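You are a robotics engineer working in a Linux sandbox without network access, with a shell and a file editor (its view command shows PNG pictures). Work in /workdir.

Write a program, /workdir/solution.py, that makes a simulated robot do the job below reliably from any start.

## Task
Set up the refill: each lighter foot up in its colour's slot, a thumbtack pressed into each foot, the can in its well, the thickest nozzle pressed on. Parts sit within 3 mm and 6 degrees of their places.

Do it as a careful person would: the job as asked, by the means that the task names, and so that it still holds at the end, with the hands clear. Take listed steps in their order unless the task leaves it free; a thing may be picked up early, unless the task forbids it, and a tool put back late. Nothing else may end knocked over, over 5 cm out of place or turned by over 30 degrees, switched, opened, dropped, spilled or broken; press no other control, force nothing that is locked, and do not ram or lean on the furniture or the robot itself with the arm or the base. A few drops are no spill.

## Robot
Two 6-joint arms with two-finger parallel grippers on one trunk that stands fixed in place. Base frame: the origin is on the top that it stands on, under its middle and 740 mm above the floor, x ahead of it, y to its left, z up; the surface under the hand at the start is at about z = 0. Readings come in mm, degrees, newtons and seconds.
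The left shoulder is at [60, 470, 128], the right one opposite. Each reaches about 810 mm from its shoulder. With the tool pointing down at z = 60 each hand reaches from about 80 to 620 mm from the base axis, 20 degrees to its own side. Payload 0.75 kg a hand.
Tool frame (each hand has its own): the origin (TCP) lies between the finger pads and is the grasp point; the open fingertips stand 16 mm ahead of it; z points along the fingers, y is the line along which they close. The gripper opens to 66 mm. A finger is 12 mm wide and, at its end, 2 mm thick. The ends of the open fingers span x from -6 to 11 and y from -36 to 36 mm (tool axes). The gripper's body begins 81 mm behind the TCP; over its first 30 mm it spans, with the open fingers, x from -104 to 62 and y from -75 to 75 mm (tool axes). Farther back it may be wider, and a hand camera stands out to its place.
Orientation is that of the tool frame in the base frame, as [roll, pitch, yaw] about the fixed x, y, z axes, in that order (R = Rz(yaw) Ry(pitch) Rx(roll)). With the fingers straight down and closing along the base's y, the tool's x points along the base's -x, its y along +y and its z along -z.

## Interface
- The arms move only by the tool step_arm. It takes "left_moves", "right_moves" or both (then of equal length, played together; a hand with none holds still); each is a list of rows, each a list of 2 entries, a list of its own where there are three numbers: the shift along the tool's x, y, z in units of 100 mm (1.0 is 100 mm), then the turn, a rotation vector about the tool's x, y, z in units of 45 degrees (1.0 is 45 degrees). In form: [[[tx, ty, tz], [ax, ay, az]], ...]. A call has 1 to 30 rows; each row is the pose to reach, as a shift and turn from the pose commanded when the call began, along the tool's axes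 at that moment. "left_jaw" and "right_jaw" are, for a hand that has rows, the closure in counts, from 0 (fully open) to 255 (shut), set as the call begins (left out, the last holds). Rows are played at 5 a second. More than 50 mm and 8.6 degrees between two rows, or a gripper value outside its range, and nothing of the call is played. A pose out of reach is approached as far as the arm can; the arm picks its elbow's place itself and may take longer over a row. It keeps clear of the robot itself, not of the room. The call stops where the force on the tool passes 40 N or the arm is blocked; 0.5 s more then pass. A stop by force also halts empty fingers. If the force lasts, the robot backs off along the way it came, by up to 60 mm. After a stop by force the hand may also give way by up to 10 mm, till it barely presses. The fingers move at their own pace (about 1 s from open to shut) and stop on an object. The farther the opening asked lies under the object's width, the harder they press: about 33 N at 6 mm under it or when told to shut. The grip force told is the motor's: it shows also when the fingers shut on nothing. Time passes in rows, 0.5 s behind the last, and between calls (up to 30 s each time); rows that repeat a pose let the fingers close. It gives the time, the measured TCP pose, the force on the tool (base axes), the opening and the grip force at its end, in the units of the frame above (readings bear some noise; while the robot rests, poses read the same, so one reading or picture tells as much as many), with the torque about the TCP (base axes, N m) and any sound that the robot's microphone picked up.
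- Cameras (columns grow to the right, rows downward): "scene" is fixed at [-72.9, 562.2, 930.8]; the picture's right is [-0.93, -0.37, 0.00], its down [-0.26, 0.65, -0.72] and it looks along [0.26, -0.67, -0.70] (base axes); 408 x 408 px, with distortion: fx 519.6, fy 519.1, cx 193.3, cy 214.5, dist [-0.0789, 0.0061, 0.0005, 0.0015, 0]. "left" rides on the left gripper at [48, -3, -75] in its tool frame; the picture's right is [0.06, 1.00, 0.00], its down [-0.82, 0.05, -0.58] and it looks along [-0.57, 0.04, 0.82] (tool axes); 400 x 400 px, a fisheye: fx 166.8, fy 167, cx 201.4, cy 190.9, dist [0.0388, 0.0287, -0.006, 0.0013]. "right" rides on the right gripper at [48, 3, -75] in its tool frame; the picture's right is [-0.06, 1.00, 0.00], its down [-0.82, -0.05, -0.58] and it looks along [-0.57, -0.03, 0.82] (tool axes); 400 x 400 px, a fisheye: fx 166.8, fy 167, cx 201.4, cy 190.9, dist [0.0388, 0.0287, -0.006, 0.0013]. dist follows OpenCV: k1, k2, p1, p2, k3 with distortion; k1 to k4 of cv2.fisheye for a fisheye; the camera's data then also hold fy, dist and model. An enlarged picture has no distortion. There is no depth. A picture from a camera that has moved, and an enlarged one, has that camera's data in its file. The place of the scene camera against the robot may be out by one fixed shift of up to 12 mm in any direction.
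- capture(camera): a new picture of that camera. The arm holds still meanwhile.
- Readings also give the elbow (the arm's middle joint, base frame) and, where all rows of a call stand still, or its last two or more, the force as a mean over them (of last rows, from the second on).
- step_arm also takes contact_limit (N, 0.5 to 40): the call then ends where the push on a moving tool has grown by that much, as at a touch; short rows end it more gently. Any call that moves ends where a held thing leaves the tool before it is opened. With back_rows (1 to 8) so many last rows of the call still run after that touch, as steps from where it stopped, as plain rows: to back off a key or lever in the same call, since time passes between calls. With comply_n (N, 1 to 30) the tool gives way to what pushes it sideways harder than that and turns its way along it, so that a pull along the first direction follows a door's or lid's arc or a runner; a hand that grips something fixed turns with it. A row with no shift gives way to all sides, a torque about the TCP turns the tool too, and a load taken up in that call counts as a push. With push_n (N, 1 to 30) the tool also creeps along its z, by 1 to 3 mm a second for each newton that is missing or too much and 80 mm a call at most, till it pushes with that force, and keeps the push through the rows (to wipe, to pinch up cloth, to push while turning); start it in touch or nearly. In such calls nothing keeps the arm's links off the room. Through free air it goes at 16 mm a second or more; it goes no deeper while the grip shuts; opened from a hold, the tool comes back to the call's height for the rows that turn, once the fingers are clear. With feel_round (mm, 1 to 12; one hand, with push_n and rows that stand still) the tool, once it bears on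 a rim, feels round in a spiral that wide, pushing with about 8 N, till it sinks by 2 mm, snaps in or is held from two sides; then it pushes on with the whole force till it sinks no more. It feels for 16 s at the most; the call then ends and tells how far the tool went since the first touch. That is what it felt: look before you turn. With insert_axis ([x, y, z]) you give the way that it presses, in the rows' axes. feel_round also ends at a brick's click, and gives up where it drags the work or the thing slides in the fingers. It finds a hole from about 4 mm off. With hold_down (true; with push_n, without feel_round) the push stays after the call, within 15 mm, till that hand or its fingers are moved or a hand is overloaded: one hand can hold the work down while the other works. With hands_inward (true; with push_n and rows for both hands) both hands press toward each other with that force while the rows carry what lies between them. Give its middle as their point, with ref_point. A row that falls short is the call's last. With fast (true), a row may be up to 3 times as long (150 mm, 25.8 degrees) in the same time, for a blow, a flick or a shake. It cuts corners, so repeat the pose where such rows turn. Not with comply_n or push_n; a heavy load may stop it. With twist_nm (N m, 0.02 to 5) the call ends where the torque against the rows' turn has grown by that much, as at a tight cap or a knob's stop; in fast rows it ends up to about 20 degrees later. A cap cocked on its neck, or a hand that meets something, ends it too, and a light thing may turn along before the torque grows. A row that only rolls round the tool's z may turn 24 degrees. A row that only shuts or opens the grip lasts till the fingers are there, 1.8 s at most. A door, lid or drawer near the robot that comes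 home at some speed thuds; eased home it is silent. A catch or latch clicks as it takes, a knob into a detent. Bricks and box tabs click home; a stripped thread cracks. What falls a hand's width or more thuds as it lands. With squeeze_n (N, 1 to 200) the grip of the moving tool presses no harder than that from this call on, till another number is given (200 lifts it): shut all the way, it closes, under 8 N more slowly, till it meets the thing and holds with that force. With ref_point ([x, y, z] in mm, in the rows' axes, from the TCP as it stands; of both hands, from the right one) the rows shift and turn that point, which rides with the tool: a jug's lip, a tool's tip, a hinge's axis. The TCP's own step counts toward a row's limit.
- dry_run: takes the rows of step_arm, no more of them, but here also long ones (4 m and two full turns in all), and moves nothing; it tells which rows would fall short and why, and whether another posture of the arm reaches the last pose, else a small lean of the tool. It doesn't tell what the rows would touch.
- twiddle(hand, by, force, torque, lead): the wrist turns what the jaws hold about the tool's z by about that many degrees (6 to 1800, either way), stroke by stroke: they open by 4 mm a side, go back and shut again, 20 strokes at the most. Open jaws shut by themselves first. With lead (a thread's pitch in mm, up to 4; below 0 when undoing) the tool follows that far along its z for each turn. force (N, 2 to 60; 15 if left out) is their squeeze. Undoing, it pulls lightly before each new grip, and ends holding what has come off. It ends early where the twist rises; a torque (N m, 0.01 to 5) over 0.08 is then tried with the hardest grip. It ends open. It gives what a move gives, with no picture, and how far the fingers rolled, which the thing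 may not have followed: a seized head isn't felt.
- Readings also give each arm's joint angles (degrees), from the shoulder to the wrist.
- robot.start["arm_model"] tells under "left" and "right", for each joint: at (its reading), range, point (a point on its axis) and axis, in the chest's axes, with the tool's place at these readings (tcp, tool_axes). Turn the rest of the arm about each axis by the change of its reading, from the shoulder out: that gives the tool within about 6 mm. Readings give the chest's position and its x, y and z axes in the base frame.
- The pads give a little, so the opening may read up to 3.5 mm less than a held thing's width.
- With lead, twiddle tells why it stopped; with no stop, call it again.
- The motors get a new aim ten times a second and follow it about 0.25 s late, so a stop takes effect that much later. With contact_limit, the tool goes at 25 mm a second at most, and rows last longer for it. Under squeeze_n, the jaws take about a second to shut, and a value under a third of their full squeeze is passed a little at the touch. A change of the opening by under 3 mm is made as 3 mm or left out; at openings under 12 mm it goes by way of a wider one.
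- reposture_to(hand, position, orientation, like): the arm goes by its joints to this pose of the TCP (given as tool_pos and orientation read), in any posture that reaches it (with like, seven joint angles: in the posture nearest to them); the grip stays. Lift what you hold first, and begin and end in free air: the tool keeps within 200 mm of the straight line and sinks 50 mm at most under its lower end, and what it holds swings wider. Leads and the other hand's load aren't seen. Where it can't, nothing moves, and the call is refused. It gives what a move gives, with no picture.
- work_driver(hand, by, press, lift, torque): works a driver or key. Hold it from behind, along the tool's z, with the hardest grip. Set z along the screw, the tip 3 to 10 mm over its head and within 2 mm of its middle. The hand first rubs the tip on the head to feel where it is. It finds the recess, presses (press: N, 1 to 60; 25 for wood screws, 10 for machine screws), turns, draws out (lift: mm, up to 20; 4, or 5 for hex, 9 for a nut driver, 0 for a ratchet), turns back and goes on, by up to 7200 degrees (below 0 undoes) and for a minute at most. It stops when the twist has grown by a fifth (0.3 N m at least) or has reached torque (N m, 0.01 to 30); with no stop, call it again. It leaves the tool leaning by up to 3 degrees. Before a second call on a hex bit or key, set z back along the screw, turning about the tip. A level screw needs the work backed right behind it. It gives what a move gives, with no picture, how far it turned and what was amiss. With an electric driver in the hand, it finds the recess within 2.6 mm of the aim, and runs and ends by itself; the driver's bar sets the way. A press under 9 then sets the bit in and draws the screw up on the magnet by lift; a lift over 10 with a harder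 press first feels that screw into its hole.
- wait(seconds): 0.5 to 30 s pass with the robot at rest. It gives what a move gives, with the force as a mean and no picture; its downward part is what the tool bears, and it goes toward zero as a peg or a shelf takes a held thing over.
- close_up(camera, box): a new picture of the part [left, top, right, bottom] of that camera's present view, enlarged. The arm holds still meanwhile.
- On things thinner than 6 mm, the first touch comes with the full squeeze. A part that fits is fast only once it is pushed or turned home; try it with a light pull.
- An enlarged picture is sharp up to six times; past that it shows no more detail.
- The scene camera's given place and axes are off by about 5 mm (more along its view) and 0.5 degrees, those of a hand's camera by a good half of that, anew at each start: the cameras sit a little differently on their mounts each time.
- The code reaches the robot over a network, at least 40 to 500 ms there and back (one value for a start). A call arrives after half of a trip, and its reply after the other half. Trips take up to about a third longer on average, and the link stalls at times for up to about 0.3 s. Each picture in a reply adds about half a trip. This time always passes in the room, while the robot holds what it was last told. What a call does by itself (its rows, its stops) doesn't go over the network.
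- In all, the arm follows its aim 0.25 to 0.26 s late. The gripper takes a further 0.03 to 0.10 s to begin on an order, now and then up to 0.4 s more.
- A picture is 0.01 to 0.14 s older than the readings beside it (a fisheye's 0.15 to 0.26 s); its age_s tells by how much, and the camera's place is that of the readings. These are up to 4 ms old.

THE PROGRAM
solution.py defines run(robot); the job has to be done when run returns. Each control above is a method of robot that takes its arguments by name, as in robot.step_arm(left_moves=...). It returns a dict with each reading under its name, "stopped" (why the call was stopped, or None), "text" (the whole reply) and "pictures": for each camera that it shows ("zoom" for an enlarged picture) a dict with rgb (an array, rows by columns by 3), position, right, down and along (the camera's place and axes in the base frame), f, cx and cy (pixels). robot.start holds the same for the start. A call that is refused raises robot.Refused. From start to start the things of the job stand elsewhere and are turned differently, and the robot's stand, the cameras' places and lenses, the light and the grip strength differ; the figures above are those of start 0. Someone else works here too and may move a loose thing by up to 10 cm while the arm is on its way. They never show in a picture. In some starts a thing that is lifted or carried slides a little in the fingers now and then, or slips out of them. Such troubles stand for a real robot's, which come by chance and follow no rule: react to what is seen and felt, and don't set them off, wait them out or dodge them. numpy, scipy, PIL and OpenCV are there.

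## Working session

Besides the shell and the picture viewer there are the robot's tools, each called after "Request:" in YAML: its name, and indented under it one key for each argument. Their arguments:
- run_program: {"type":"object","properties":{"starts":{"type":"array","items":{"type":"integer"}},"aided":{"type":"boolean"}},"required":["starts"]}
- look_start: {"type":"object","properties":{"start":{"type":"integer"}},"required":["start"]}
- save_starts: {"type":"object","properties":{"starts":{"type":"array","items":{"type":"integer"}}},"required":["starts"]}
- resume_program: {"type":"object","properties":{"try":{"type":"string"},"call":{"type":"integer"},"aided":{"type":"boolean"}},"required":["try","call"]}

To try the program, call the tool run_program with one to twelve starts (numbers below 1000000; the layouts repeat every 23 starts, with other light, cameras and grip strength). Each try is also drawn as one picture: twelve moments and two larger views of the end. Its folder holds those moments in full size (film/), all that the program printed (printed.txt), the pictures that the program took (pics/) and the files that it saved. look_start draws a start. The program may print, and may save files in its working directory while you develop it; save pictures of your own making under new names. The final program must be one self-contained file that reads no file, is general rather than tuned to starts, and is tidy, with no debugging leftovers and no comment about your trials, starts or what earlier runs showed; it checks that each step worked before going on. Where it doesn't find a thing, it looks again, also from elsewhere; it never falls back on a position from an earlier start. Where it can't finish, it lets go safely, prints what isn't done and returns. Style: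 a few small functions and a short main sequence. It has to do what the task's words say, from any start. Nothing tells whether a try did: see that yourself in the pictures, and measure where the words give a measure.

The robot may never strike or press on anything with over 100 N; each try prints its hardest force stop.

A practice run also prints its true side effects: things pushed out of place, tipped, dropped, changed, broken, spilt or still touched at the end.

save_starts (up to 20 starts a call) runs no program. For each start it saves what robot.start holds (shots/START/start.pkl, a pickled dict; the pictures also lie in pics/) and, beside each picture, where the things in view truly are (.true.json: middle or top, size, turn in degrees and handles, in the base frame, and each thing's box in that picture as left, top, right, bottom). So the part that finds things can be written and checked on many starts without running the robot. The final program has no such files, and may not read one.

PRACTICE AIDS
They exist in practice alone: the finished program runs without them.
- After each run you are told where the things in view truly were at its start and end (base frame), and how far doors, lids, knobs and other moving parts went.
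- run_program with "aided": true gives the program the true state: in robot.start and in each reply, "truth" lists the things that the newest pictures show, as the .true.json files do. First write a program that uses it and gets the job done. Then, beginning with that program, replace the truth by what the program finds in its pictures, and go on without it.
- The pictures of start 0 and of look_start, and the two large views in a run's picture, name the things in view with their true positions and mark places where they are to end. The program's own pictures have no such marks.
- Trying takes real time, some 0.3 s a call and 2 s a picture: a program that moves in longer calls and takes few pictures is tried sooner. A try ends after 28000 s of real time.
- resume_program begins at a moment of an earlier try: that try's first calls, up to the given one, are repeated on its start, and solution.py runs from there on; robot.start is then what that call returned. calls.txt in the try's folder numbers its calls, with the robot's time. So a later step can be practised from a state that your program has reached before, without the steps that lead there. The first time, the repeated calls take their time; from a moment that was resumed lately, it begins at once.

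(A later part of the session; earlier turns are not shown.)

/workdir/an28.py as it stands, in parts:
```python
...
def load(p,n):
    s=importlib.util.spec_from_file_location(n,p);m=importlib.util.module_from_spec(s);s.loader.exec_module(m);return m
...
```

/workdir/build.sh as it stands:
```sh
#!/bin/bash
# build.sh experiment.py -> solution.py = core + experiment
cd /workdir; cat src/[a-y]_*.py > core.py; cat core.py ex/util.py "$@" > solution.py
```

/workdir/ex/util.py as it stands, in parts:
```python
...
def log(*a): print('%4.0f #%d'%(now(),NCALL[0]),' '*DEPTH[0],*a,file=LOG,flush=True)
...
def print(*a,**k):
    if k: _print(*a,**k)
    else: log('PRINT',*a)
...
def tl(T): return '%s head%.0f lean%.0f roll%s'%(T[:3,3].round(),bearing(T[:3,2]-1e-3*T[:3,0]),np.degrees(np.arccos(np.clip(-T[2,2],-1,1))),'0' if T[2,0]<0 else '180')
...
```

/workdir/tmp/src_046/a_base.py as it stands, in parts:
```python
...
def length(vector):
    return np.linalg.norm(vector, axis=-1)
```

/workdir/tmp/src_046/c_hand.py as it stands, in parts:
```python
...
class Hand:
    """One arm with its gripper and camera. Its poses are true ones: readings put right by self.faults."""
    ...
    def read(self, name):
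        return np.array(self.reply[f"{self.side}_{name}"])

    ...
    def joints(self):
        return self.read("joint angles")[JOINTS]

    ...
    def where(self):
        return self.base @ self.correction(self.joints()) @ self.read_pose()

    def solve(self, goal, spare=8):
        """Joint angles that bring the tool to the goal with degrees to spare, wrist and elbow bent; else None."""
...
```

```bash
cd /workdir && cat src/j_seat.py src/k_main.py; cat ex/util.py ex/full.py
```

```text
# ---------------------------------------------------------------- putting a part into its place

def watch(bench, part):
    """Brings the left camera to where it sees the part's place from the side."""
    hand, point = bench.left, part.goal()[:3, 3] - 27 * UP * (part.kind is CANS)
    goals = [hand.facing(point, distance, tool_pose(point, -90, 53)) for distance in range(220, 400, 30)]
    bench.go(hand, next((goal for goal in goals if hand.reaches(goal)), goals[-1]))
    hand.wait(1)
    bench.right.wait(0.5)


def measure(bench, part, frame, spread):
    """The part's pose near the frame as both hands' cameras see it; None if they don't."""
    height, radius = {"lighter": (-30, 55), "can": (-5, 30) if part.seated else (-57, 85)}.get(part.kind.name, (5, 18))
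    views = [hand.look(carry(frame, height * UP), radius) for hand in (bench.right, bench.left)]
    views[1].covers += views[0].covers + [other.box(grow=1).corners for other in bench.parts
                                          if other.seated and other.frame[1, 3] > frame[1, 3] + 20]
    for view in views if part.kind is LIGHTERS else ():
        y = part.place[1]
        view.covers.append(np.array(rectangle(PATCH_X, y, RACK_TOP, 20, 30)))
        if part.seated and view.camera[2, 2] > -0.9:
            view.covers.append(block((SLOT_X - 8, y - 14, 10), (SLOT_X + 8, y + 14, RACK_TOP + 2)))
    height = views[1].camera[2, 3]
    frame, score = refit(views, part, frame, spread)
    if score < (0.4 if part.kind is TACKS and not part.seated else 0.55):
        return None
    return moved(frame, (height - views[1].camera[2, 3]) / 2 * UP)


def seated_part(bench, part):
    """The pose of the seated part as the cameras see it; None if it isn't there."""
    spread = (2, 2, 3, 4, 4, 0) if part.base else (2, 2, 8 if part.kind is LIGHTERS else 2, 0.3, 0.3, 3)
    return measure(bench, part, pose(part.frame[:3, 3]), spread)


def held_part(bench, part):
    """The pose of the part in the right hand as the cameras see it; None if it isn't there as it should be."""
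    hand, swivel = bench.right, part.kind.swivel
    frame = measure(bench, part, hand.where() @ hand.held, (3, 1.5, 3, swivel / 4, swivel, 0))
    return frame if holding(hand, part) else None


def aim(bench, part, goal, nudge):
    """Brings the held part just over its goal, by the cameras. Gives the goal as they see it, shifted by the nudge."""
    hand, kind = bench.right, part.kind
    bench.go(hand, moved(goal, (kind.entry + 14) * UP) @ inverse(hand.held))
    watch(bench, part)
    if part.base:
        frame = seated_part(bench, part.base)
        if frame is None:
            part.base.done = False
            raise Trouble(f"the {part.base.name} isn't in its place")
        goal = moved(goal, carry(frame, part.place) - goal[:3, 3])
    over, end = moved(goal, nudge + (kind.entry + 3) * UP), kind.ends[0] * UP
    for _ in range(4):
        frame = held_part(bench, part)
        if frame is None or seating(bench, part, inverse(hand.where()) @ frame) is None:
            raise Trouble(f"the {part.name} doesn't sit well in the hand")
        hand.held = inverse(hand.where()) @ frame
        if length((carry(frame, end) - carry(over, end)) * [1, 1, 0.3]) < 1.3 * kind.leeway and frame[2, 2] > 0.997:
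            break
        hand.close_in(over @ inverse(hand.held), kind.leeway, carry(hand.held, end), 8)
    return moved(goal, nudge)


def entered(bench, part, left):
    """Whether the held part, so much short of its goal, is far enough in to be let go."""
    if left > 0.6 * part.kind.entry + (part.kind is TACKS) or not holding(bench.right, part):
        return False
    frame = held_part(bench, part) if part.base else np.eye(4)
    return frame is not None and frame[2, 2] > 0.9


def insert(bench, part):
    """Lowers the held part into its place. Where it stops short, it is lifted and aimed anew, later a little aside."""
    hand, kind = bench.right, part.kind
    for attempt in range(8):
        goal = seating(bench, part, hand.held)
        if goal is None:
            break
        nudge = carry(pose(turn=90 * attempt * UP), (attempt > 1) * 1.5 * kind.leeway * X)
        tool = aim(bench, part, goal, nudge) @ inverse(hand.held)
        left = hand.push(tool, 6)
        if part.base is None and left > 6:
            hand.feel_in(9)
            left = hand.push(tool, 6)
        elif kind is TACKS and 5 < left < kind.entry - 1:
            left = hand.push(tool, 8)
        if entered(bench, part, left):
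            part.frame, part.seated = moved(goal, left * UP), True
            return release(hand, 2 * kind.half[1])
        hand.move(moved(hand.where(), 15 * UP), 0.5)
    raise Trouble(f"the {part.name} doesn't go in")


def inspect(bench, part):
    """Looks at the seated part with both cameras. Tells whether it sits where it should."""
    hand, lighter = bench.right, part.kind is LIGHTERS
    top = part.frame[:3, 3] if lighter else look_point(part, part.frame)
    hand.jaws(66)
    for heading, lean in ((0, -11.5 if lighter else 30), (20, 10), (-20, 20)):
        if not hand.reaches(hand.facing(top, 160, tool_pose(top, heading, lean))):
            continue
        bench.go(hand, hand.facing(top, 160, tool_pose(top, heading, lean)))
        watch(bench, part)
        frame = seated_part(bench, part)
        if frame is not None:
            part.frame = frame
            return length(frame[:3, 3] - part.goal()[:3, 3]) < 4 and frame[2, 2] > np.cos(np.radians(5))
    part.seated, part.frame = False, None
    raise Trouble(f"the {part.name} isn't in its place")


def take_hold(hand, kind, tool):
    """Grips a seated part. The nozzle has to be held above its collar, for the fingers to bear on that."""
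    for rise in (1.5, 4, 6.5) if kind is NOZZLES else (0,):
        hand.jaws(2 * kind.half[0] + 16)
        hand.close_in(moved(tool, rise * UP), 0.7)
        hand.grip(gently=kind is NOZZLES)
        if hand.read("width") < 5.5:
            break


def settle(bench, part):
    """Grips the seated part from straight above, across the way it leans, which squares it, and pushes it home."""
    hand, kind, goal = bench.right, part.kind, part.goal()
    point = carry(part.frame, (-4 if kind is LIGHTERS else kind.grip) * UP)
    point[:2] = (point[:2] + goal[:2, 3]) / 2
    leans_x = abs(part.frame[0, 2]) > abs(part.frame[1, 2]) + 0.04
    tool = pinch(point, 4.5, 90 if kind is LIGHTERS or leans_x else 0)
    bench.rest(bench.left)
    hand.jaws(2 * kind.half[0] + 16)
    bench.go(hand, moved(tool, 45 * UP))
    hand.move(moved(tool, 15 * UP), 0.6)
    take_hold(hand, kind, tool)
    if hand.read("width") > 2:
        hand.push(moved(tool, goal[:3, 3] - [*point[:2], part.frame[2, 3]]), 30 if part.base else 4)
    if hand.reply.get("heard"):
        part.frame = goal
    release(hand, 2 * kind.half[0])


def finish(bench, part):
    """Sees to it that the seated part is square and home. A thumbtack and the nozzle are heard to snap home."""
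    inspect(bench, part)
    for attempt in range(3):
        settle(bench, part)
        part.done = inspect(bench, part) and (part.base is None or "snap" in bench.right.sounds or attempt == 2)
        if part.done:
            return
    raise Trouble(f"the {part.name} doesn't sit right")


# ---------------------------------------------------------------- the job

def learn_arms(bench):
    """Calibrates both arms on the rack, which also tells where the robot's own body is."""
    bench.left.cross(bench.left.parked(), 240)
    for hand in (bench.right, bench.left):
        hand.base = bench.right.base if hand is bench.left else inverse(pose(FIRST_LOOK))
        learn_arm(hand)
        hand.cross(hand.parked(), TRAVEL_Z)
    trunk, shoulder = bench.right.base, bench.right.base @ pose(SHOULDER)
    bench.furniture += post(shoulder, 103, 22) + post(shoulder, 75, 200) + post(trunk, 58, 900)


def make_way(bench, part):
    """Lays the part elsewhere if it is in the hands' way, or would be hard to get at beside the lighters."""
    def in_the_way():
        if part.kind is CANS:
            return part.frame is None or WORK_ZONE.distance(part.middle()) < 0
        return part.frame is not None and SLOTS.distance(part.middle()) < 85
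    if not part.seated and in_the_way():
        find(bench, part)
        if in_the_way():
            clear_away(bench, part)


def install(bench, part):
    part.tries += 1
    if part is not bench.can:
        make_way(bench, bench.can)
    if not part.seated:
        fetch(bench, part)
        bench.right.sounds = []
        insert(bench, part)
    finish(bench, part)


def recheck(bench, part):
    part.done, was_done = False, part.done
    part.done = was_done and inspect(bench, part)


def withdraw(bench):
    bench.rest(bench.left)
    bench.rest(bench.right)


def let_go(bench):
    """Lays down what a hand still holds, or draws it back from where it was stopped.
    A part that it has lost over its place may have gone in."""
    for hand in (bench.right, bench.left):
        hand.wait(0.5)
        part = hand.part
        if part and holding(hand, part):
            put_down(bench, hand)
        elif not hand.resting and hand.read("width") < 60:
            if part and length((hand.where() @ hand.held)[:2, 3] - part.goal()[:2, 3]) < 5:
                part.frame, part.seated = part.goal(), True
            release(hand, hand.read("width"))


def attempt(times, step, bench, *arguments):
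    """Tries the step so many times at most, each time with empty hands. Tells whether it went through."""
    for _ in range(times):
        try:
            let_go(bench)
            step(bench, *arguments)
            return True
        except (Trouble, bench.right.robot.Refused, ValueError, cv2.error) as trouble:  # the last two: a fit broke down
            print(f"Trouble: {trouble}.")
    return False


def next_part(bench):
    ready = (part for part in bench.parts if part.base is None or part.base.done)
    return next((part for part in ready if not part.done and part.tries < 7), None)


def assemble(bench):
    """Installs the parts in their order and checks them all once more, till nothing is left that can be done."""
    for _ in range(4):
        for part in itertools.islice(iter(lambda: next_part(bench), None), 60):
            attempt(1, install, bench, part)
        for part in bench.parts:
            attempt(1, recheck, bench, part)
        if next_part(bench) is None:
            break


def run(robot):
    bench = Bench(robot)
    if attempt(2, learn_arms, bench) and attempt(3, survey, bench, *SURVEYS[0]):
        for part in (bench.can, *bench.tacks, bench.nozzle):
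            attempt(2, make_way, bench, part)
        assemble(bench)
    attempt(3, withdraw, bench)
    undone = [part.name for part in bench.parts if not part.done]
    print(f"Not done: the {', the '.join(undone)}." if undone else "The refill is set up.")


# ---- dev harness
import pickle,time,sys,os,traceback
np.set_printoptions(precision=1,suppress=True,linewidth=200)
LOG=open('log.txt','w');SHOTS=[];B=[None];DEPTH=[0];VIEWS=[]
def save(name,im): cv2.imwrite(name+'.png',np.ascontiguousarray(im[:,:,::-1]))
def dump(name,obj): pickle.dump(obj,open(name+'.pkl','wb'))
def now(): return max(h.reply['time_s'] for h in (B[0].right,B[0].left))
NCALL=[0];CAP=[5000]
def log(*a): print('%4.0f #%d'%(now(),NCALL[0]),' '*DEPTH[0],*a,file=LOG,flush=True)
_print=print
def print(*a,**k):
    if k: _print(*a,**k)
    else: log('PRINT',*a)
def fr(F): return 'None' if F is None else '%s %s'%(F[:3,3],'tilt%s yaw%.0f'%(np.degrees(np.arcsin(F[:2,2].clip(-1,1))),bearing(F[:3,0])) if standing(F) else 'down%.0f'%bearing(-F[:3,2]))
def tl(T): return '%s head%.0f lean%.0f roll%s'%(T[:3,3].round(),bearing(T[:3,2]-1e-3*T[:3,0]),np.degrees(np.arccos(np.clip(-T[2,2],-1,1))),'0' if T[2,0]<0 else '180')
def txt(x):
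    if isinstance(x,Part): return x.name.replace('green thumbtack on the','tack').replace(' on the blue can','')
    if isinstance(x,Hand): return x.side
    if isinstance(x,Grasp): return '<%s open%.0f>'%(x.hand.side,x.opening)
    if isinstance(x,np.ndarray): return fr(x) if x.shape==(4,4) else str(x)
    if isinstance(x,tuple): return ' '.join(map(txt,x))
    if isinstance(x,float): return '%.2f'%x
    if isinstance(x,np.bool_): return str(x)
    return str(x) if isinstance(x,(int,str,bool)) or x is None else ''
def trace(name,after=None):
    f=globals()[name]
    def g(*a,**k):
        log(name,*[t for t in map(txt,a) if t]);DEPTH[0]+=1;t=time.process_time()
        try:
            r=f(*a,**k)
            if r is not None or after: log('=',txt(r),after(r,*a) if after else '')
            return r
        except Trouble as e:
            if not hasattr(e,'seen'): e.seen=1;log('!!',e)
            raise
        finally: DEPTH[0]-=1
    globals()[name]=g
def note(tag,v,pts=()):
    im=np.clip(v.rgb*(170./np.mean(v.grey)),0,255).astype(np.uint8).copy()
    cv2.drawContours(im,cv2.findContours(v.hidden().astype(np.uint8),0,1)[0],-1,(0,120,255),1)
    for p in (v.pixels(pts) if len(pts) else ()): cv2.circle(im,tuple((p.clip(-999,999)*16).astype(int)),14,(255,0,255),-1,16,4)
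    if v.camera[2,1]>0: im=im[::-1,::-1].copy()
    cv2.putText(im,'%d %s'%(len(SHOTS),tag),(4,22),0,.75,(0,0,0),5);cv2.putText(im,'%d %s'%(len(SHOTS),tag),(4,22),0,.75,(255,255,0),2)
    SHOTS.append(im)
_refit=refit
def refit(views,part,frame,spread):
    D=[dict(v.__dict__) for v in views];F,sc=_refit(views,part,frame,spread)
    log('refit@%d'%len(SHOTS),part.kind.name[:7],fr(F),'%.2f'%sc,'moved',gap(frame,F)[:3],'dz%.1f'%(views[-1].camera[2,3]-D[-1]['camera'][2,3]))
    VIEWS.append((len(SHOTS),D,part.kind.name,part.colour,frame,spread,F,sc))
    for v in views:
        pts=np.r_[can_edges(v,F),silhouette(v,F,CAN,CAN_TOP)][:,0] if part.kind is CANS and standing(frame) else silhouette(v,F,part.kind.shape+part.kind.bare)[:,0]
        note('%s %.2f'%(part.kind.name[:7],sc),v,carry(F,pts))
    return F,sc
_sight=Bench.sightings
def sightings(self,part,views):
    R=_sight(self,part,views)
    if len(views)==1:
        v=views[0];log('spot@%d'%len(SHOTS),[fr(F)+' %.2f'%s for F,s in R[:3]]);VIEWS.append((len(SHOTS),[dict(v.__dict__)],part.kind.name,part.colour))
        note('spot %.2f'%(R[0][1] if R else 0),v,carry(R[0][0],silhouette(v,R[0][0],part.kind.shape+part.kind.bare)[:,0]) if R else ())
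    elif part.kind is NOZZLES:
        VIEWS.append((-len(SHOTS)-1,[dict(v.__dict__) for v in views],'survey'))
    return R
Bench.sightings=sightings
_adm=Hand.admits
def admits(self,goal):
    r=_adm(self,goal);NCALL[0]+=1
    if not r and NCALL[0]<1500: log('refused',self.side,tl(goal))
    return r
Hand.admits=admits
_call=Hand.call
def call(self,control,**k):
    r=_call(self,control,**k);NCALL[0]+=1
    if r['time_s']>CAP[0]: raise RuntimeError('cap')
    if r.get('stopped') or r.get('heard'): log('**',self.side,(r.get('stopped') or '').replace('the commanded pose is now the measured one',''),r.get('heard'),self.where()[:3,3],self.read('contact_force'))
    return r
Hand.call=call
_look=Hand.look
def look(self,*a): NCALL[0]+=1;return _look(self,*a)
Hand.look=look
_ci=Hand.close_in
def close_in(self,goal,tolerance,tip=(0,0,0),tries=6):
    n=NCALL[0];_ci(self,goal,tolerance,tip,tries);log('close_in',NCALL[0]-n,carry(goal,tip)-carry(self.where(),tip),gap(self.where(),goal)[3:])
Hand.close_in=close_in
_push=Hand.push
def push(hand,tool,force,*a):
    o=[];p=hand.play
    def play(*a,**k):
        r=p(*a,**k);g=gap(tool,hand.where());o.append('%.1f:%.0f'%(g[2],hand.read('contact_force')[2])+('(%.1f,%.1f)'%tuple(g[:2]) if len(o)<3 else ''));return r
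    hand.play=play
    try: r=_push(hand,tool,force,*a)
    finally: del hand.play
    log('push',' '.join(o if len(o)<14 else o[:6]+['..']+o[-6:]),'lat',gap(tool,hand.where())[:2],'F',hand.read('contact_force'),'w',hand.read('width'));return r
Hand.push=push
_grip=Hand.grip
def grip(hand,gently):
    o=[];p=hand.play
    def play(*a,**k):
        r=p(*a,**k);o.append('%.1f/%.0fN/%.0f'%(hand.read('width'),hand.read('gripper_force'),hand.read('contact_force')[2]));return r
    hand.play=play
    try: _grip(hand,gently)
    finally: del hand.play
    log('grip',*o)
Hand.grip=grip
_feel=Hand.feel_in
def feel_in(hand,force):
    _feel(hand,force);log('feel',hand.read('contact_force'))
Hand.feel_in=feel_in
for n in 'fish','entered','install','clear_away','insert','settle','inspect','spare_place','withdraw','make_way','easiest_grasp': trace(n)
trace('survey',lambda r,b,*a:'\n'+'\n'.join('       %s: %s'%(p.name,' | '.join(fr(h) for h in p.hints[:3])) for p in b.parts if not p.seated))
trace('pick',lambda r,b,p,g:'%s w%.1f'%(tl(p.frame@inverse(g.held)),g.hand.read('width')))
_init=Bench.__init__
def binit(b,r): _init(b,r);B[0]=b
Bench.__init__=binit
_learn=learn_arm
def learn_arm(h):
    key='_'.join(str(x) for x in h.robot.start['pictures']['right']['position']);f=f'/workdir/cache/{h.side}_{key}.pkl'
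    if os.path.exists(f): h.faults,h.base=pickle.load(open(f,'rb'));h.grey=table_grey(View(h.robot.start['pictures'][h.side],np.eye(4)))
    else: _learn(h);pickle.dump((h.faults,h.base),open(f,'wb'));log('learnt',h.side,h.faults,h.base[:3,3])
_sr=sight_rack
def sight_rack(v,g):
    r=_sr(v,g);log('rack',None if r is None else gap(np.eye(4),r[0]));return r
def wrap(f):
    def run(robot):
        t=time.time()
        try: f(robot)
        except Exception: traceback.print_exc(file=LOG);_print(traceback.format_exc()[-300:])
        finally:
            log('end real %.0f cpu %.0f'%(time.time()-t,time.process_time()));LOG.flush();dump('shots',[cv2.imencode('.jpg',s,[1,92])[1] for s in SHOTS]);dump('views',VIEWS)
    return run
run=wrap(run)
```

```bash
cd /workdir && ls runs | tail -3; ls runs/*046*/ | head -20; d=$(ls -d runs/*046*/*83* 2>/dev/null | head -1); echo $d; ls $d; tail -25 $d/calls.txt | cut -c1-300; cat $d/printed.txt
```

```text
046_start84
046_start85
046_start86
runs/046_start52/:
calls.txt
film
film.png
pics
printed.txt
solution.py

runs/046_start53/:
calls.txt
film
film.png
pics
printed.txt
solution.py

runs/046_start54/:
calls.txt
film
film.png

__pycache__
an1.py
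an10.py
an11.py
an12.py
an13.py
an14.py
an15.py
an16.py
an17.py
an18.py
an19.py
an2.py
an20.py
an21.py
an22.py
an23.py
an24.py
an25.py
an26.py
an27.py
an28.py
an3.py
an4.py
an5.py
an6.py
an7.py
an8.py
an9.py
build.sh
cache
cal0.py
cal1.py
core.py
d1.py
dev.py
e1.py
ed.py
ex
fin.py
g1.py
g2.py
lg.sh
lint.py
log.txt
mock.py
mont.py
off.py
pics
plot.py
runs
sh.py
shots
solution.py
src
start0
tmptail: cannot open '/calls.txt' for reading: No such file or directory
cat: /printed.txt: No such file or directory
```

```bash
cd /workdir && d=runs/046_start83; ls $d $d/pics | head -60; cat $d/calls.txt | cut -c1-260; cat $d/printed.txt
```

```text
runs/046_start83:
calls.txt
film
film.png
pics
printed.txt
solution.py

runs/046_start83/pics:
000_left.json
000_left.png
000_right.json
000_right.png
000_scene.json
000_scene.png
008_zoom.json
008_zoom.png
012_zoom.json
012_zoom.png
016_zoom.json
016_zoom.png
020_zoom.json
020_zoom.png
024_zoom.json
024_zoom.png
028_zoom.json
028_zoom.png
032_zoom.json
032_zoom.png
036_zoom.json
036_zoom.png
041_zoom.json
041_zoom.png
045_zoom.json
045_zoom.png
049_zoom.json
049_zoom.png
053_zoom.json
053_zoom.png
057_zoom.json
057_zoom.png
063_zoom.json
063_zoom.png
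067_zoom.json
067_zoom.png
1 1.2 s wait
2 2.6 s wait
3 3.6 s step_arm
4 4.7 s step_arm
5 7.5 s step_arm
6 9.3 s wait
7 9.6 s close_up
8 13.9 s step_arm
9 15.7 s wait
10 16.1 s close_up
11 19.6 s step_arm
12 21.4 s wait
13 21.7 s close_up
14 24.4 s step_arm
15 26.2 s wait
16 26.6 s close_up
17 31.9 s step_arm
18 33.8 s wait
19 34.1 s close_up
20 38.7 s step_arm
21 40.5 s wait
22 40.9 s close_up
23 45.6 s step_arm
24 47.5 s wait
25 47.8 s close_up
26 51.3 s step_arm
27 53.2 s wait
28 53.5 s close_up
29 59.8 s step_arm
30 61.3 s step_arm
31 63.2 s wait
32 63.5 s close_up
33 67.8 s step_arm
34 69.5 s wait
35 69.8 s close_up
36 74.5 s step_arm
37 76.2 s wait
38 76.6 s close_up
39 81.0 s step_arm
40 82.9 s wait
41 83.4 s close_up
42 86.4 s step_arm
43 88.2 s wait
44 88.5 s close_up
45 93.1 s step_arm
46 98.2 s step_arm
47 100.0 s wait
48 100.3 s close_up
49 104.7 s step_arm
50 106.5 s wait
51 106.8 s close_up
52 112.9 s step_arm
53 114.2 s wait
54 115.5 s wait
55 116.8 s step_arm
56 118.5 s wait
57 119.8 s wait
Trouble: the left arm was stopped: stopped in row 20 (left hand): the arm was blocked; the commanded pose is now the measured one.
Trouble: row 1 steps farther than a row can; nothing moved.
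Not done: the red lighter, the yellow lighter, the purple lighter, the green thumbtack on the red lighter, the green thumbtack on the yellow lighter, the green thumbtack on the purple lighter, the blue can, the black nozzle on the blue can.
```

View /workdir/runs/046_start83/film.png

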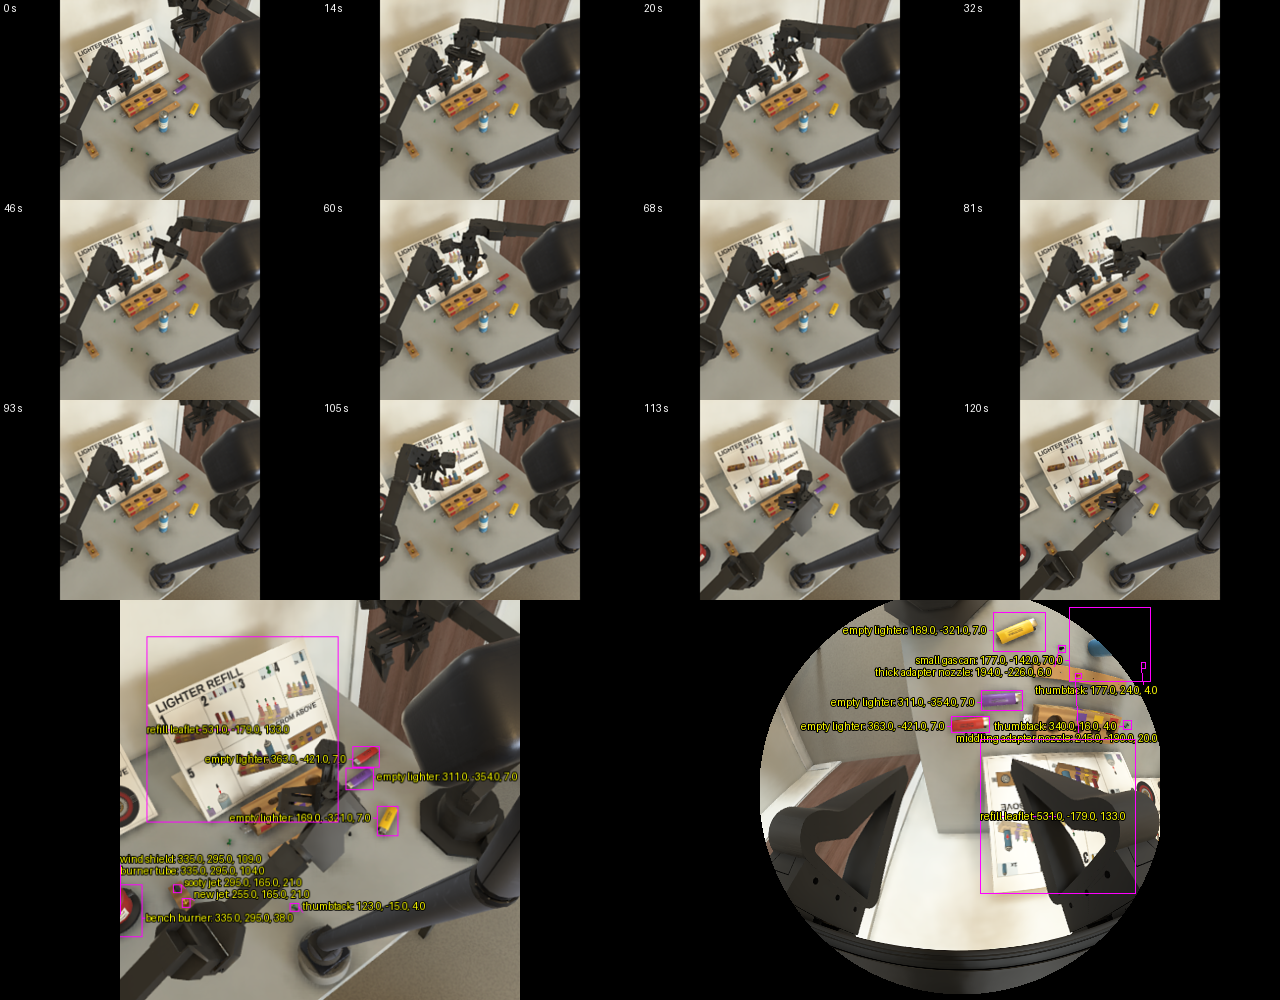

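```bash
cd /workdir && cat > ex/cal83.py <<'E'
CAP[0]=140
learn_arm=_learn
_call2=Hand.call
def call2(self,control,**k):
    if control=='step_arm':
        m=np.array(k[self.side+'_moves']).reshape(-1,6)*[100,100,100,45,45,45];d=np.diff(np.r_[[np.zeros(6)],m],axis=0)
        log('rows',self.side,len(m),'first',m[0],'maxstep %.1f %.1f'%(length(d[:,:3]).max(),length(d[:,3:]).max()))
    r=_call2(self,control,**k)
    if control=='step_arm':
        log('  ->',self.side,self.joints(),tl(self.where()),'read',self.read('tool_pos'),self.read('contact_force'),self.read('elbow'))
        if r.get('stopped'): log(r['text'])
    return r
Hand.call=call2
_route=Hand.route
def route(self,goal,floor):
    log('route',self.side,self.joints(),'->',self.solve(goal,1),tl(goal),floor);return _route(self,goal,floor)
Hand.route=route
E
./build.sh ex/cal83.py; cat ex/full.py; cat lg.sh
```

```text
run=wrap(run)
#!/bin/bash
# lg.sh start [from-regex] : compact log of the newest run of that start
f=$(ls -d /workdir/runs/*_start$1 | tail -1)/log.txt
sed -n "/${2:-survey}/,\$p" $f | sed 's/  */ /g; s/\[ /[/g; s/-0\. /0 /g; s/-0\.\]/0]/g; s/\. / /g; s/\.\]/]/g' | cut -c1-230
```

Request:
run_program:
  starts: [83]

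```text
start 83: the program ran to its end; ended at 119 s after 58 calls; force stops 0; side effects: none; picture: runs/047_start83/film.png
truly, at the start (base frame, mm): empty lighter middle [169.0, -321.0, 7.0], turned 27.0 degrees; empty lighter middle [311.0, -354.0, 7.0], turned 5.0 degrees; empty lighter middle [363.0, -421.0, 7.0], turned 4.0 degrees; small gas can middle [177.0, -142.0, 70.0], turned -122.0 degrees; thumbtack middle [123.0, -15.0, 4.0], turned -94.0 degrees; thumbtack middle [177.0, 24.0, 4.0], turned -151.0 degrees; thick adapter nozzle middle [194.0, -226.0, 6.0], turned 64.0 degrees; sooty jet middle [295.0, 165.0, 21.0], turned -90.0 degrees; new jet middle [255.0, 165.0, 21.0], turned -90.0 degrees; middling adapter nozzle middle [245.0, -190.0, 20.0], turned -90.0 degrees; refill leaflet middle [531.0, -179.0, 133.0], turned -87.0 degrees; burner tube middle [335.0, 295.0, 104.0], turned -90.0 degrees; wind shield middle [335.0, 295.0, 109.0], turned -90.0 degrees; thin adapter nozzle middle [245.0, -270.0, 20.0], turned -90.0 degrees; bench burner middle [335.0, 295.0, 38.0], turned -90.0 degrees
truly, at the end (base frame, mm): empty lighter middle [169.0, -321.0, 7.0], turned 27.0 degrees; empty lighter middle [311.0, -354.0, 7.0], turned 5.0 degrees; empty lighter middle [363.0, -421.0, 7.0], turned 4.0 degrees; small gas can middle [177.0, -142.0, 70.0], turned -122.0 degrees; thumbtack middle [123.0, -15.0, 4.0], turned -94.0 degrees; thumbtack middle [177.0, 24.0, 4.0], turned -151.0 degrees; thumbtack middle [340.0, 16.0, 4.0], turned 32.0 degrees; thick adapter nozzle middle [194.0, -226.0, 6.0], turned 64.0 degrees; middling adapter nozzle middle [245.0, -190.0, 20.0], turned -90.0 degrees; thin adapter nozzle middle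 [245.0, -270.0, 20.0], turned -90.0 degrees; new jet middle [255.0, 165.0, 21.0], turned -90.0 degrees; sooty jet middle [295.0, 165.0, 21.0], turned -90.0 degrees; refill leaflet middle [531.0, -179.0, 133.0], turned -87.0 degrees; burner tube middle [335.0, 295.0, 104.0], turned -90.0 degrees; wind shield middle [335.0, 295.0, 109.0], turned -90.0 degrees; bench burner middle [335.0, 295.0, 38.0], turned -90.0 degrees
```

```bash
cd /workdir && tail -42 runs/047_start83/log.txt | cut -c1-700
```

```text
  92 #45  route left [ 64.4  49.3  12.    0.  119.7  64.1] -> [ 58.7  17.9  76.4  14.8  53.6 -26.6] [-52. 141. 209.] head-80 lean35 roll0 190
  92 #45  rows left 21 first [-0.3 -0.6  0.   0.2 -0.   0.5] maxstep 4.9 6.6
  97 #46    -> left [ 59.   54.8   3.1  12.  106.7 -15.5] [-38. 115. 223.] head-97 lean19 roll0 read [326.9 -51.7 222.8] [ 10.1 -17.1  12.5] [204.2 230.1 251.8]
  99 #48  rack [-8.4  0.7 -5.1  0.9 -0.5 -0.6]
  99 #48  route left [ 59.   54.8   3.1  12.  106.6 -15.5] -> [ 57.2  13.4  85.   20.3  45.7 -92.5] [-42. 158. 209.] head-80 lean40 roll0 190
  99 #48  rows left 16 first [-1.   0.1 -0.2  0.  -0.2  0.7] maxstep 10.6 6.6
 103 #49    -> left [ 56.6  54.9   3.2  17.2 102.3 -71.8] [-15. 110. 233.] head-100 lean26 roll0 read [340.6 -59.8 229.7] [ 11.7 -18.8  13.7] [214.  237.1 252. ]
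 105 #51  rack [-2.9  1.5  0.9  0.1 -0.   0. ]
 105 #51  route left [ 56.6  54.9   3.2  17.2 102.3 -71.8] -> [ 77.2  18.4  75.7 -18.6  55.5  33.6] [-120.  111.  209.] head-50 lean35 roll0 190
 105 #51  rows left 20 first [-0.7  0.2  0.3 -0.1  0.1 -0.6] maxstep 9.8 6.8
 112 #52  ** left stopped in row 20 (left hand): the arm was blocked;  None [-134.9   54.1  163.8] [ 0.1 -1.7 -1.4]
 112 #52    -> left [ 88.   66.5   1.6 -45.7 102.6  42.4] [-135.   54.  164.] head-3 lean44 roll0 read [ 220.  -112.1  161.8] [ 0.1 -1.7 -1.4] [ 70.9 171.2 192.9]
 112 #52  time_s: 111.7
left_tool_pos: [220.0, -112.1, 161.8]
left_orientation: [154.5, 37.7, 139.9]
left_contact_force: [0.1, -1.7, -1.4]
left_torque: [-0.06, -0.08, -0.05]
left_width: 66.0
left_gripper_force: 0.1
left_joint angles: [88.0, 66.5, 0.0, 1.6, -45.7, 102.6, 42.4]
left_elbow: [70.9, 171.2, 192.9]
right_tool_pos: [319.8, -431.9, 299.7]
right_orientation: [-178.0, -0.7, -179.0]
right_contact_force: [-0.3, -0.2, -1.4]
right_torque: [0.02, -0.09, 0.0]
right_width: 66.0
right_gripper_force: 0.1
right_joint angles: [9.8, -16.2, 0.0, 93.4, -1.9, 103.9, 8.3]
right_elbow: [33.9, -474.1, 433.1]
left joints allow a turn about the tool's z of: [210.0, -130.0]
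chest position: [0.1, -0.0, 127.9]
chest axes: [[1.0, 0.0, 0.0], [0.0, 1.0, 0.0], [0.0, 0.0, 1.0]]
stops so far: 1
stopped in row 20 (left hand): the arm was blocked; the commanded pose is now the measured one
 112 #52  PRINT Trouble: the left arm was stopped: stopped in row 20 (left hand): the arm was blocked; the commanded pose is now the measured one.
 114 #54  rows left 5 first [-4.5  2.5 -5.2  0.   0.   0. ] maxstep 23.6 0.0
 116 #55    -> left [ 88.   63.6   7.8 -45.4 101.3  43.8] [-135.   55.  163.] head-2 lean44 roll0 read [ 220.1 -111.3  161.3] [-1.   5.2 -6.8] [ 69.9 174.9 208. ]
 116 #55  route left [ 88.   63.6   7.8 -45.4 101.3  43.8] -> [ 0.  -4.4 89.  -0.  95.4 -0.1] [ 42. 638. 260.] head-0 lean0 roll0 240
 116 #55  rows left 24 first [-47.   29.1 -53.4  -0.1   0.2   0. ] maxstep 76.8 3.1
 116 #55  PRINT Trouble: row 1 steps farther than a row can; nothing moved.
 118 #57  withdraw
 118 #57  PRINT Not done: the red lighter, the yellow lighter, the purple lighter, the green thumbtack on the red lighter, the green thumbtack on the yellow lighter, the green thumbtack on the purple lighter, the blue can, the black nozzle on the blue can.
```

```bash
cd /workdir && head -14 runs/047_start83/log.txt | cut -c1-300; cat runs/047_start83/pics/000_left.json | head -c 900; ls shots | tr '\n' ' '
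```

```text
   3 #2  rows left 2 first [ 0.   0.1 -8.5  0.   0.   0. ] maxstep 8.5 0.0
   4 #3    -> left [ 64.4  49.3  11.9   0.  119.4  64.1] [288.  -5. 223.] head103 lean1 roll180 read [288.2  -5.4 223. ] [0.2 0.2 0.3] [175.2 229.9 277.9]
   4 #3  route left [ 64.4  49.3  11.9   0.  119.4  64.1] -> [ 0.  -4.4 89.  -0.  95.4 -0.1] [395. 470. 260.] head0 lean0 roll0 240
   4 #3  rows left 23 first [ -2.3   1.7 -17.    0.    0.   -0. ] maxstep 37.9 0.1
   5 #4    -> left [ 64.4  49.3  12.    0.  119.7  64.1] [288.  -4. 223.] head107 lean1 roll180 read [287.6  -4.2 223.1] [-0.4  0.1 -0.6] [174.8 230.  279. ]
   5 #4  route right [ 35.5 -15.4  83.7   0.1 112.4  35.4] -> [ 44.7  12.6  72.3   7.2 102.1  45.8] [ -4.  -3. 238.] head180 lean10 roll180 190
   5 #4  rows right 10 first [-2.3  3.5  1.7 -0.   0.2 -0. ] maxstep 30.3 1.5
   8 #5    -> right [ 44.4  12.8  72.3   7.  102.5  45.4] [ -3.  -5. 237.] head-177 lean10 roll180 read [ 327.  -175.2  236.6] [-4.4 -4.9 -2.2] [ 149.  -382.9  407.1]
   9 #7  rack [19.9 -9.1  0.9 -1.3  2.5  1.8]
   9 #7  route right [ 44.4  12.9  72.2   7.  102.5  45.4] -> [ 48.7  10.1  75.    0.   94.9 108.5] [-38.   8. 239.] head-60 lean0 roll0 190
   9 #7  rows right 15 first [ 0.1  0.1 -0.  -0.  -0.1  0.6] maxstep 1.1 6.1
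  14 #8    -> right [ 47.9   9.9  76.1   2.7  95.5 106.4] [-35.  11. 234.] head105 lean2 roll180 read [ 324.4 -163.7  234.4] [6.7 7.1 3.1] [ 133.9 -388.1  413. ]
  16 #10  rack [-3.1 -0.5  0.4  0.3  0.1 -0.1]
  16 #10  route right [ 47.9   9.8  76.1   2.7  95.4 106.4] -> [ 48.4  10.5  76.3  -0.   93.1 148. ] [-31.   9. 229.] head-100 lean0 roll180 190
{"position": [240.8, -8.8, 294.8], "right": [-0.0567, 0.9983, 0.0154], "down": [0.8198, 0.0376, 0.5714], "along": [0.5699, 0.0451, -0.8205], "f": 166.8, "cx": 201.4, "cy": 190.9, "fy": 167.0, "dist": [0.0388, 0.0287, -0.006, 0.0013], "model": "fisheye", "age_s": 0.211}0 1 10 11 12 13 14 15 16 17 18 19 2 23 26 3 32 34 35 36 37 38 39 4 40 41 42 5 6 7 8 9 
```

Request:
save_starts:
  starts: [83,82,54,60,64,66,67,68,69,70,71,72,73,74,75,76,77,79,87,88]

```text
shots/83: start.pkl, pics/000_scene.true.json, pics/000_right.true.json, pics/000_left.true.json
shots/82: start.pkl, pics/000_scene.true.json, pics/000_right.true.json, pics/000_left.true.json
shots/54: start.pkl, pics/000_scene.true.json, pics/000_right.true.json, pics/000_left.true.json
shots/60: start.pkl, pics/000_scene.true.json, pics/000_right.true.json, pics/000_left.true.json
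shots/64: start.pkl, pics/000_scene.true.json, pics/000_right.true.json, pics/000_left.true.json
shots/66: start.pkl, pics/000_scene.true.json, pics/000_right.true.json, pics/000_left.true.json
shots/67: start.pkl, pics/000_scene.true.json, pics/000_right.true.json, pics/000_left.true.json
shots/68: start.pkl, pics/000_scene.true.json, pics/000_right.true.json, pics/000_left.true.json
shots/69: start.pkl, pics/000_scene.true.json, pics/000_right.true.json, pics/000_left.true.json
shots/70: start.pkl, pics/000_scene.true.json, pics/000_right.true.json, pics/000_left.true.json
shots/71: start.pkl, pics/000_scene.true.json, pics/000_right.true.json, pics/000_left.true.json
shots/72: start.pkl, pics/000_scene.true.json, pics/000_right.true.json, pics/000_left.true.json
shots/73: start.pkl, pics/000_scene.true.json, pics/000_right.true.json, pics/000_left.true.json
shots/74: start.pkl, pics/000_scene.true.json, pics/000_right.true.json, pics/000_left.true.json
shots/75: start.pkl, pics/000_scene.true.json, pics/000_right.true.json, pics/000_left.true.json
shots/76: start.pkl, pics/000_scene.true.json, pics/000_right.true.json, pics/000_left.true.json
shots/77: start.pkl, pics/000_scene.true.json, pics/000_right.true.json, pics/000_left.true.json
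shots/79: start.pkl, pics/000_scene.true.json, pics/000_right.true.json, pics/000_left.true.json
shots/87: start.pkl, pics/000_scene.true.json, pics/000_right.true.json, pics/000_left.true.json
shots/88: start.pkl, pics/000_scene.true.json, pics/000_right.true.json, pics/000_left.true.json
```

```bash
cd /workdir && cat > an29.py <<'E'
import pickle,os,numpy as np
np.set_printoptions(precision=0,suppress=True,linewidth=200)
for s in sorted(map(int,os.listdir('shots'))):
    d=pickle.load(open(f'shots/{s}/start.pkl','rb'))
    print(s,s%23,*[f"{np.array(d[h+'_tool_pos'])} {np.array(d[h+'_orientation'])} {np.array(d[h+'_joint angles'])}" for h in ('left','right')])
print(d['arm_model']['left'])
E
python an29.py
```

```text
0 0 [396. 471. 243.] [-180.   -1. -180.] [-0. -4.  0. 92.  0. 93. -0.] [ 258. -364.  249.] [-180.   -1.  180.] [ 28. -25.   0. 110.   0.  95.  28.]
1 1 [396. 471. 265.] [180.  -1. 180.] [ 0. -4.  0. 87. -0. 97. -0.] [ 361. -437.  271.] [ 180.   -1. -180.] [  6. -10.   0.  93.   0.  98.   6.]
2 2 [397. 470. 270.] [ 180.   -1. -180.] [ 0. -3.  0. 86. -0. 98.  0.] [ 324. -452.  276.] [ 180.   -1. -180.] [  4. -17.   0.  99.   0.  99.   4.]
3 3 [395. 471. 203.] [-180.   -1. -180.] [-0. -4.  0. 99.  0. 85. -0.] [ 306. -324.  323.] [-180.   -1. -180.] [ 31. -11.   0.  84.   0. 108.  31.]
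4 4 [395. 471. 203.] [-180.   -1. -180.] [-0. -4.  0. 99.  0. 85. -0.] [ 324. -405.  312.] [-180.   -1. -180.] [ 14. -14.   0.  89.  -0. 106.  14.]
5 5 [395. 471. 203.] [-180.   -1. -180.] [-0. -4.  0. 99.  0. 85. -0.] [ 290. -335.  314.] [-180.   -0. -180.] [ 30. -15.   0.  90.   0. 106.  30.]
6 6 [396. 469. 270.] [180.  -1. 180.] [ 0. -3.  0. 86. -0. 98.  0.] [ 296. -428.  277.] [-180.   -0. -180.] [ 10. -21.   0. 102.   0. 100.  10.]
7 7 [395. 470. 203.] [-180.   -1. -180.] [-0. -4.  0. 99.  0. 85. -0.] [ 293. -414.  335.] [-180.   -1. -180.] [ 14. -19.   0.  88.   0. 111.  14.]
8 8 [396. 471. 272.] [180.  -1. 180.] [ 0. -3.  0. 86. -0. 99. -0.] [ 279. -354.  278.] [-180.   -0. -180.] [ 28. -20.   0. 101.  -0. 100.  28.]
9 9 [396. 469. 203.] [ 180.   -1. -180.] [ 0. -4.  0. 99. -0. 85.  0.] [ 300. -331.  307.] [-180.   -0. -180.] [ 30. -14.   0.  89.  -0. 105.  30.]
10 10 [395. 471. 203.] [ 180.   -1. -180.] [-0. -4.  0. 99.  0. 85. -0.] [ 296. -391.  326.] [-180.   -1. -180.] [ 18. -18.   0.  90.  -0. 109.  18.]
11 11 [396. 470. 204.] [ 180.   -1. -180.] [ 0. -4.  0. 99. -0. 85.  0.] [ 322. -457.  339.] [-180.   -1. -180.] [  3. -14.   0.  84.   0. 111.   3.]
12 12 [397. 471. 289.] [-180.   -1. -180.] [ -0.  -3.   0.  82.   0. 102.  -0.] [ 342. -431.  295.] [-180.   -1.  180.] [  8. -13.   0.  91.  -0. 102.   8.]
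13 13 [395. 469. 203.] [ 180.   -1. -180.] [ 0. -4.  0. 99. -0. 85.  0.] [ 266. -323.  333.] [-180.   -0. -180.] [ 36. -16.   0.  87.   0. 110.  35.]
14 14 [395. 471. 204.] [180.  -1. 180.] [ 0. -4.  0. 99. -0. 85. -0.] [ 290. -412.  354.] [-180.   -1. -180.] [ 14. -18.   0.  84.   0. 115.  14.]
15 15 [395. 470. 203.] [180.  -1. 180.] [ 0. -4.  0. 99. -0. 85.  0.] [ 270. -399.  319.] [-180.   -0. -180.] [ 19. -23.   0.  95.  -0. 108.  19.]
16 16 [395. 470. 203.] [180.  -1. 180.] [ 0. -4.  0. 99. -0. 85. -0.] [ 319. -367.  327.] [-180.   -1. -180.] [ 22. -12.   0.  84.   0. 109.  22.]
17 17 [395. 469. 203.] [ 180.   -1. -180.] [ 0. -4.  0. 99. -0. 86.  0.] [ 284. -307.  308.] [-180.   -1. -180.] [ 36. -13.   0.  89.   0. 105.  36.]
18 18 [395. 470. 204.] [180.  -1. 180.] [ 0. -4.  0. 99. -0. 86. -0.] [ 375. -471.  308.] [-180.   -1. -180.] [ -0.  -6.   0.  82.  -0. 105.  -0.]
19 19 [396. 470. 255.] [-180.   -1.  180.] [-0. -4.  0. 89.  0. 95. -0.] [ 381. -415.  261.] [-180.   -1. -180.] [10. -6.  0. 90.  0. 96. 10.]
23 0 [395. 471. 203.] [-180.   -1. -180.] [-0. -4.  0. 99.  0. 85. -0.] [ 308. -471.  342.] [-180.   -1. -180.] [ -0. -17.   0.  85.  -0. 112.  -0.]
26 3 [289.  -5. 223.] [180.  -0. 180.] [ 64.  47.   0.  17.   0. 117.  64.] [ 338. -462.  343.] [-180.   -1. -180.] [  2. -11.   0.  80.  -0. 112.   2.]
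32 9 [397. 469. 295.] [ 180.   -1. -180.] [  0.  -2.   0.  80.  -0. 103.   0.] [ 375. -422.  300.] [-180.   -1.  180.] [  9.  -6.   0.  83.  -0. 104.   9.]
34 11 [396. 470. 203.] [180.  -1. 180.] [ 0. -4.  0. 99. -0. 85.  0.] [ 341. -404.  329.] [-180.   -1. -180.] [ 13. -10.   0.  82.   0. 109.  13.]
35 12 [395. 471. 203.] [-180.   -1. -180.] [-0. -4.  0. 99.  0. 85. -0.] [ 321. -458.  342.] [-180.   -1.  180.] [  3. -14.   0.  83.  -0. 112.   3.]
36 13 [395. 469. 203.] [180.  -1. 180.] [ 0. -4.  0. 99. -0. 85.  0.] [ 262. -379.  312.] [-180.   -1.  180.] [ 24. -23.   0.  97.  -0. 107.  24.]
37 14 [396. 471. 238.] [180.  -1. 180.] [ 0. -4.  0. 93. -0. 92. -0.] [ 342. -371.  244.] [-180.   -1. -180.] [ 19. -11.   0.  99.   0.  93.  19.]
38 15 [397. 470. 276.] [ 180.   -1. -180.] [  0.  -3.   0.  84.  -0. 100.   0.] [ 288. -441.  283.] [-180.   -0.  180.] [  8. -23.   0. 103.  -0. 101.   7.]
39 16 [395. 470. 203.] [180.  -1. 180.] [ 0. -4.  0. 99. -0. 85. -0.] [ 332. -428.  311.] [ 180.   -1. -180.] [  9. -14.   0.  89.   0. 106.   9.]
40 17 [395. 469. 203.] [ 180.   -1. -180.] [ 0. -4.  0. 99. -0. 86.  0.] [ 310. -386.  354.] [-180.   -1.  180.] [ 19. -13.   0.  79.  -0. 114.  19.]
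41 18 [395. 470. 204.] [180.  -1. 180.] [ 0. -4.  0. 99. -0. 85. -0.] [ 271. -384.  326.] [-180.   -1.  180.] [ 22. -21.   0.  92.   0. 110.  22.]
42 19 [288.  13. 220.] [179.  -0. 180.] [ 64.  37.   0.  36.   0. 108.  63.] [ 391. -424.  272.] [-180.   -1. -180.] [ 8. -4.  0. 86.  0. 99.  8.]
54 8 [395. 471. 204.] [180.  -1. 180.] [ 0. -4.  0. 99. -0. 86. -0.] [ 288. -304.  326.] [-180.   -0. -180.] [ 36. -12.   0.  84.   0. 109.  36.]
60 14 [396. 471. 204.] [180.  -1. 180.] [ 0. -4.  0. 99. -0. 85. -0.] [ 283. -308.  307.] [-180.   -1. -180.] [ 36. -14.   0.  90.   0. 105.  36.]
64 18 [396. 470. 252.] [180.  -1. 180.] [ 0. -4.  0. 90. -0. 95. -0.] [ 360. -422.  258.] [-180.   -1. -180.] [  9. -10.   0.  95.  -0.  95.   9.]
66 20 [395. 470. 204.] [180.  -1. 180.] [ 0. -4.  0. 99. -0. 86. -0.] [ 313. -385.  331.] [-180.   -1. -180.] [ 19. -14.   0.  85.  -0. 110.  18.]
67 21 [396. 471. 204.] [-180.   -1. -180.] [-0. -4.  0. 99.  0. 85. -0.] [ 342. -404.  324.] [-180.   -1. -180.] [ 13. -10.   0.  83.   0. 108.  13.]
68 22 [396. 470. 240.] [180.  -1. 180.] [ 0. -4.  0. 92. -0. 92.  0.] [ 287. -398.  246.] [-180.   -0. -180.] [ 18. -22.   0. 109.  -0.  94.  18.]
69 0 [396. 471. 266.] [-180.   -1.  180.] [-0. -4.  0. 87.  0. 97. -0.] [ 331. -425.  272.] [-180.   -1.  180.] [ 10. -15.   0.  98.  -0.  98.   9.]
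70 1 [396. 470. 256.] [180.  -1. 180.] [ 0. -4.  0. 89. -0. 96. -0.] [ 305. -382.  262.] [-180.   -1. -180.] [ 20. -18.   0. 102.   0.  96.  20.]
71 2 [288.  -3. 220.] [179.  -0. 180.] [ 64.  46.   0.  19.   0. 116.  64.] [ 278. -312.  353.] [-180.   -1. -180.] [ 36. -12.   0.  79.   0. 114.  36.]
72 3 [395. 471. 203.] [ 180.   -1. -180.] [-0. -4.  0. 99.  0. 85. -0.] [ 334. -414.  337.] [-180.   -1. -180.] [ 12. -11.   0.  81.  -0. 111.  12.]
73 4 [396. 471. 243.] [-180.   -1.  180.] [-0. -4.  0. 92.  0. 93. -0.] [ 311. -431.  248.] [-180.   -0. -180.] [  9. -19.   0. 106.  -0.  94.   9.]
74 5 [395. 471. 203.] [-180.   -1. -180.] [-0. -4.  0. 99.  0. 85. -0.] [ 317. -447.  348.] [-180.   -1. -180.] [  5. -14.   0.  82.  -0. 113.   5.]
75 6 [395. 470. 203.] [180.  -1. 180.] [ 0. -4.  0. 99. -0. 85.  0.] [ 307. -473.  341.] [-180.   -1. -180.] [ -1. -17.   0.  86.   0. 112.  -1.]
76 7 [395. 470. 203.] [-180.   -1. -180.] [-0. -4.  0. 99.  0. 85. -0.] [ 336. -367.  320.] [-180.   -1. -180.] [ 20.  -9.   0.  83.   0. 108.  20.]
77 8 [396. 471. 249.] [180.  -1. 180.] [ 0. -4.  0. 90. -0. 94. -0.] [ 355. -440.  255.] [-180.   -1.  180.] [  6. -11.   0.  97.  -0.  95.   6.]
79 10 [395. 471. 203.] [-180.   -1. -180.] [-0. -4.  0. 99.  0. 85. -0.] [ 277. -404.  322.] [-180.   -1. -180.] [ 17. -22.   0.  94.  -0. 109.  17.]
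82 13 [396. 469. 248.] [ 180.   -1. -180.] [ 0. -4.  0. 91. -0. 94.  0.] [ 331. -456.  254.] [-180.   -1. -180.] [  3. -16.   0. 102.  -0.  95.   3.]
83 14 [288.  -6. 220.] [179.  -0. 180.] [ 64.  50.   0.  12.   0. 119.  64.] [ 267. -322.  344.] [-180.   -0. -180.] [ 36. -15.   0.  84.   0. 112.  35.]
87 18 [395. 470. 204.] [180.  -1. 180.] [ 0. -4.  0. 99. -0. 85. -0.] [ 309. -418.  348.] [-180.   -1. -180.] [ 12. -15.   0.  82.  -0. 113.  12.]
88 19 [396. 471. 289.] [-180.   -1. -180.] [ -0.  -3.   0.  82.   0. 102.  -0.] [ 285. -338.  295.] [-180.   -1. -180.] [ 30. -17.   0.  95.   0. 103.  30.]
{'at': [-0.12, -2.69, 0.0, 81.5, 0.08, 102.07, -0.19], 'range': [[-175.0, 175.0], [-104.0, 70.0], [0.0, 0.0], [2.0, 178.0], [-175.0, 175.0], [-105.0, 126.0], [-175.0, 175.0]], 'point': [[60.0, 470.0, -48.0], [60.0, 470.0, 0.0], [60.0, 470.0, 0.0], [105.4, 470.1, 302.5], [301.6, 470.5, 341.3], [399.7, 470.7, 360.7], [398.1, 470.6, 256.0]], 'axis': [[0.0, 0.0, -1.0], [-0.0021, 1.0, 0.0], [0.0, 0.0, 0.0], [-0.0021, 1.0, 0.0], [-0.981, -0.0021, -0.194], [-0.0019, 1.0, -0.0014], [0.0154, 0.0015, 0.9999]], 'slides': [False, False, False, False, False, False, False], 'tcp': [396.7, 470.4, 161.0], 'tool_axes': [[-0.9999, 0.0008, 0.0146], [0.0007, 1.0, -0.0015], [-0.0146, -0.0015, -0.9999]]}
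```

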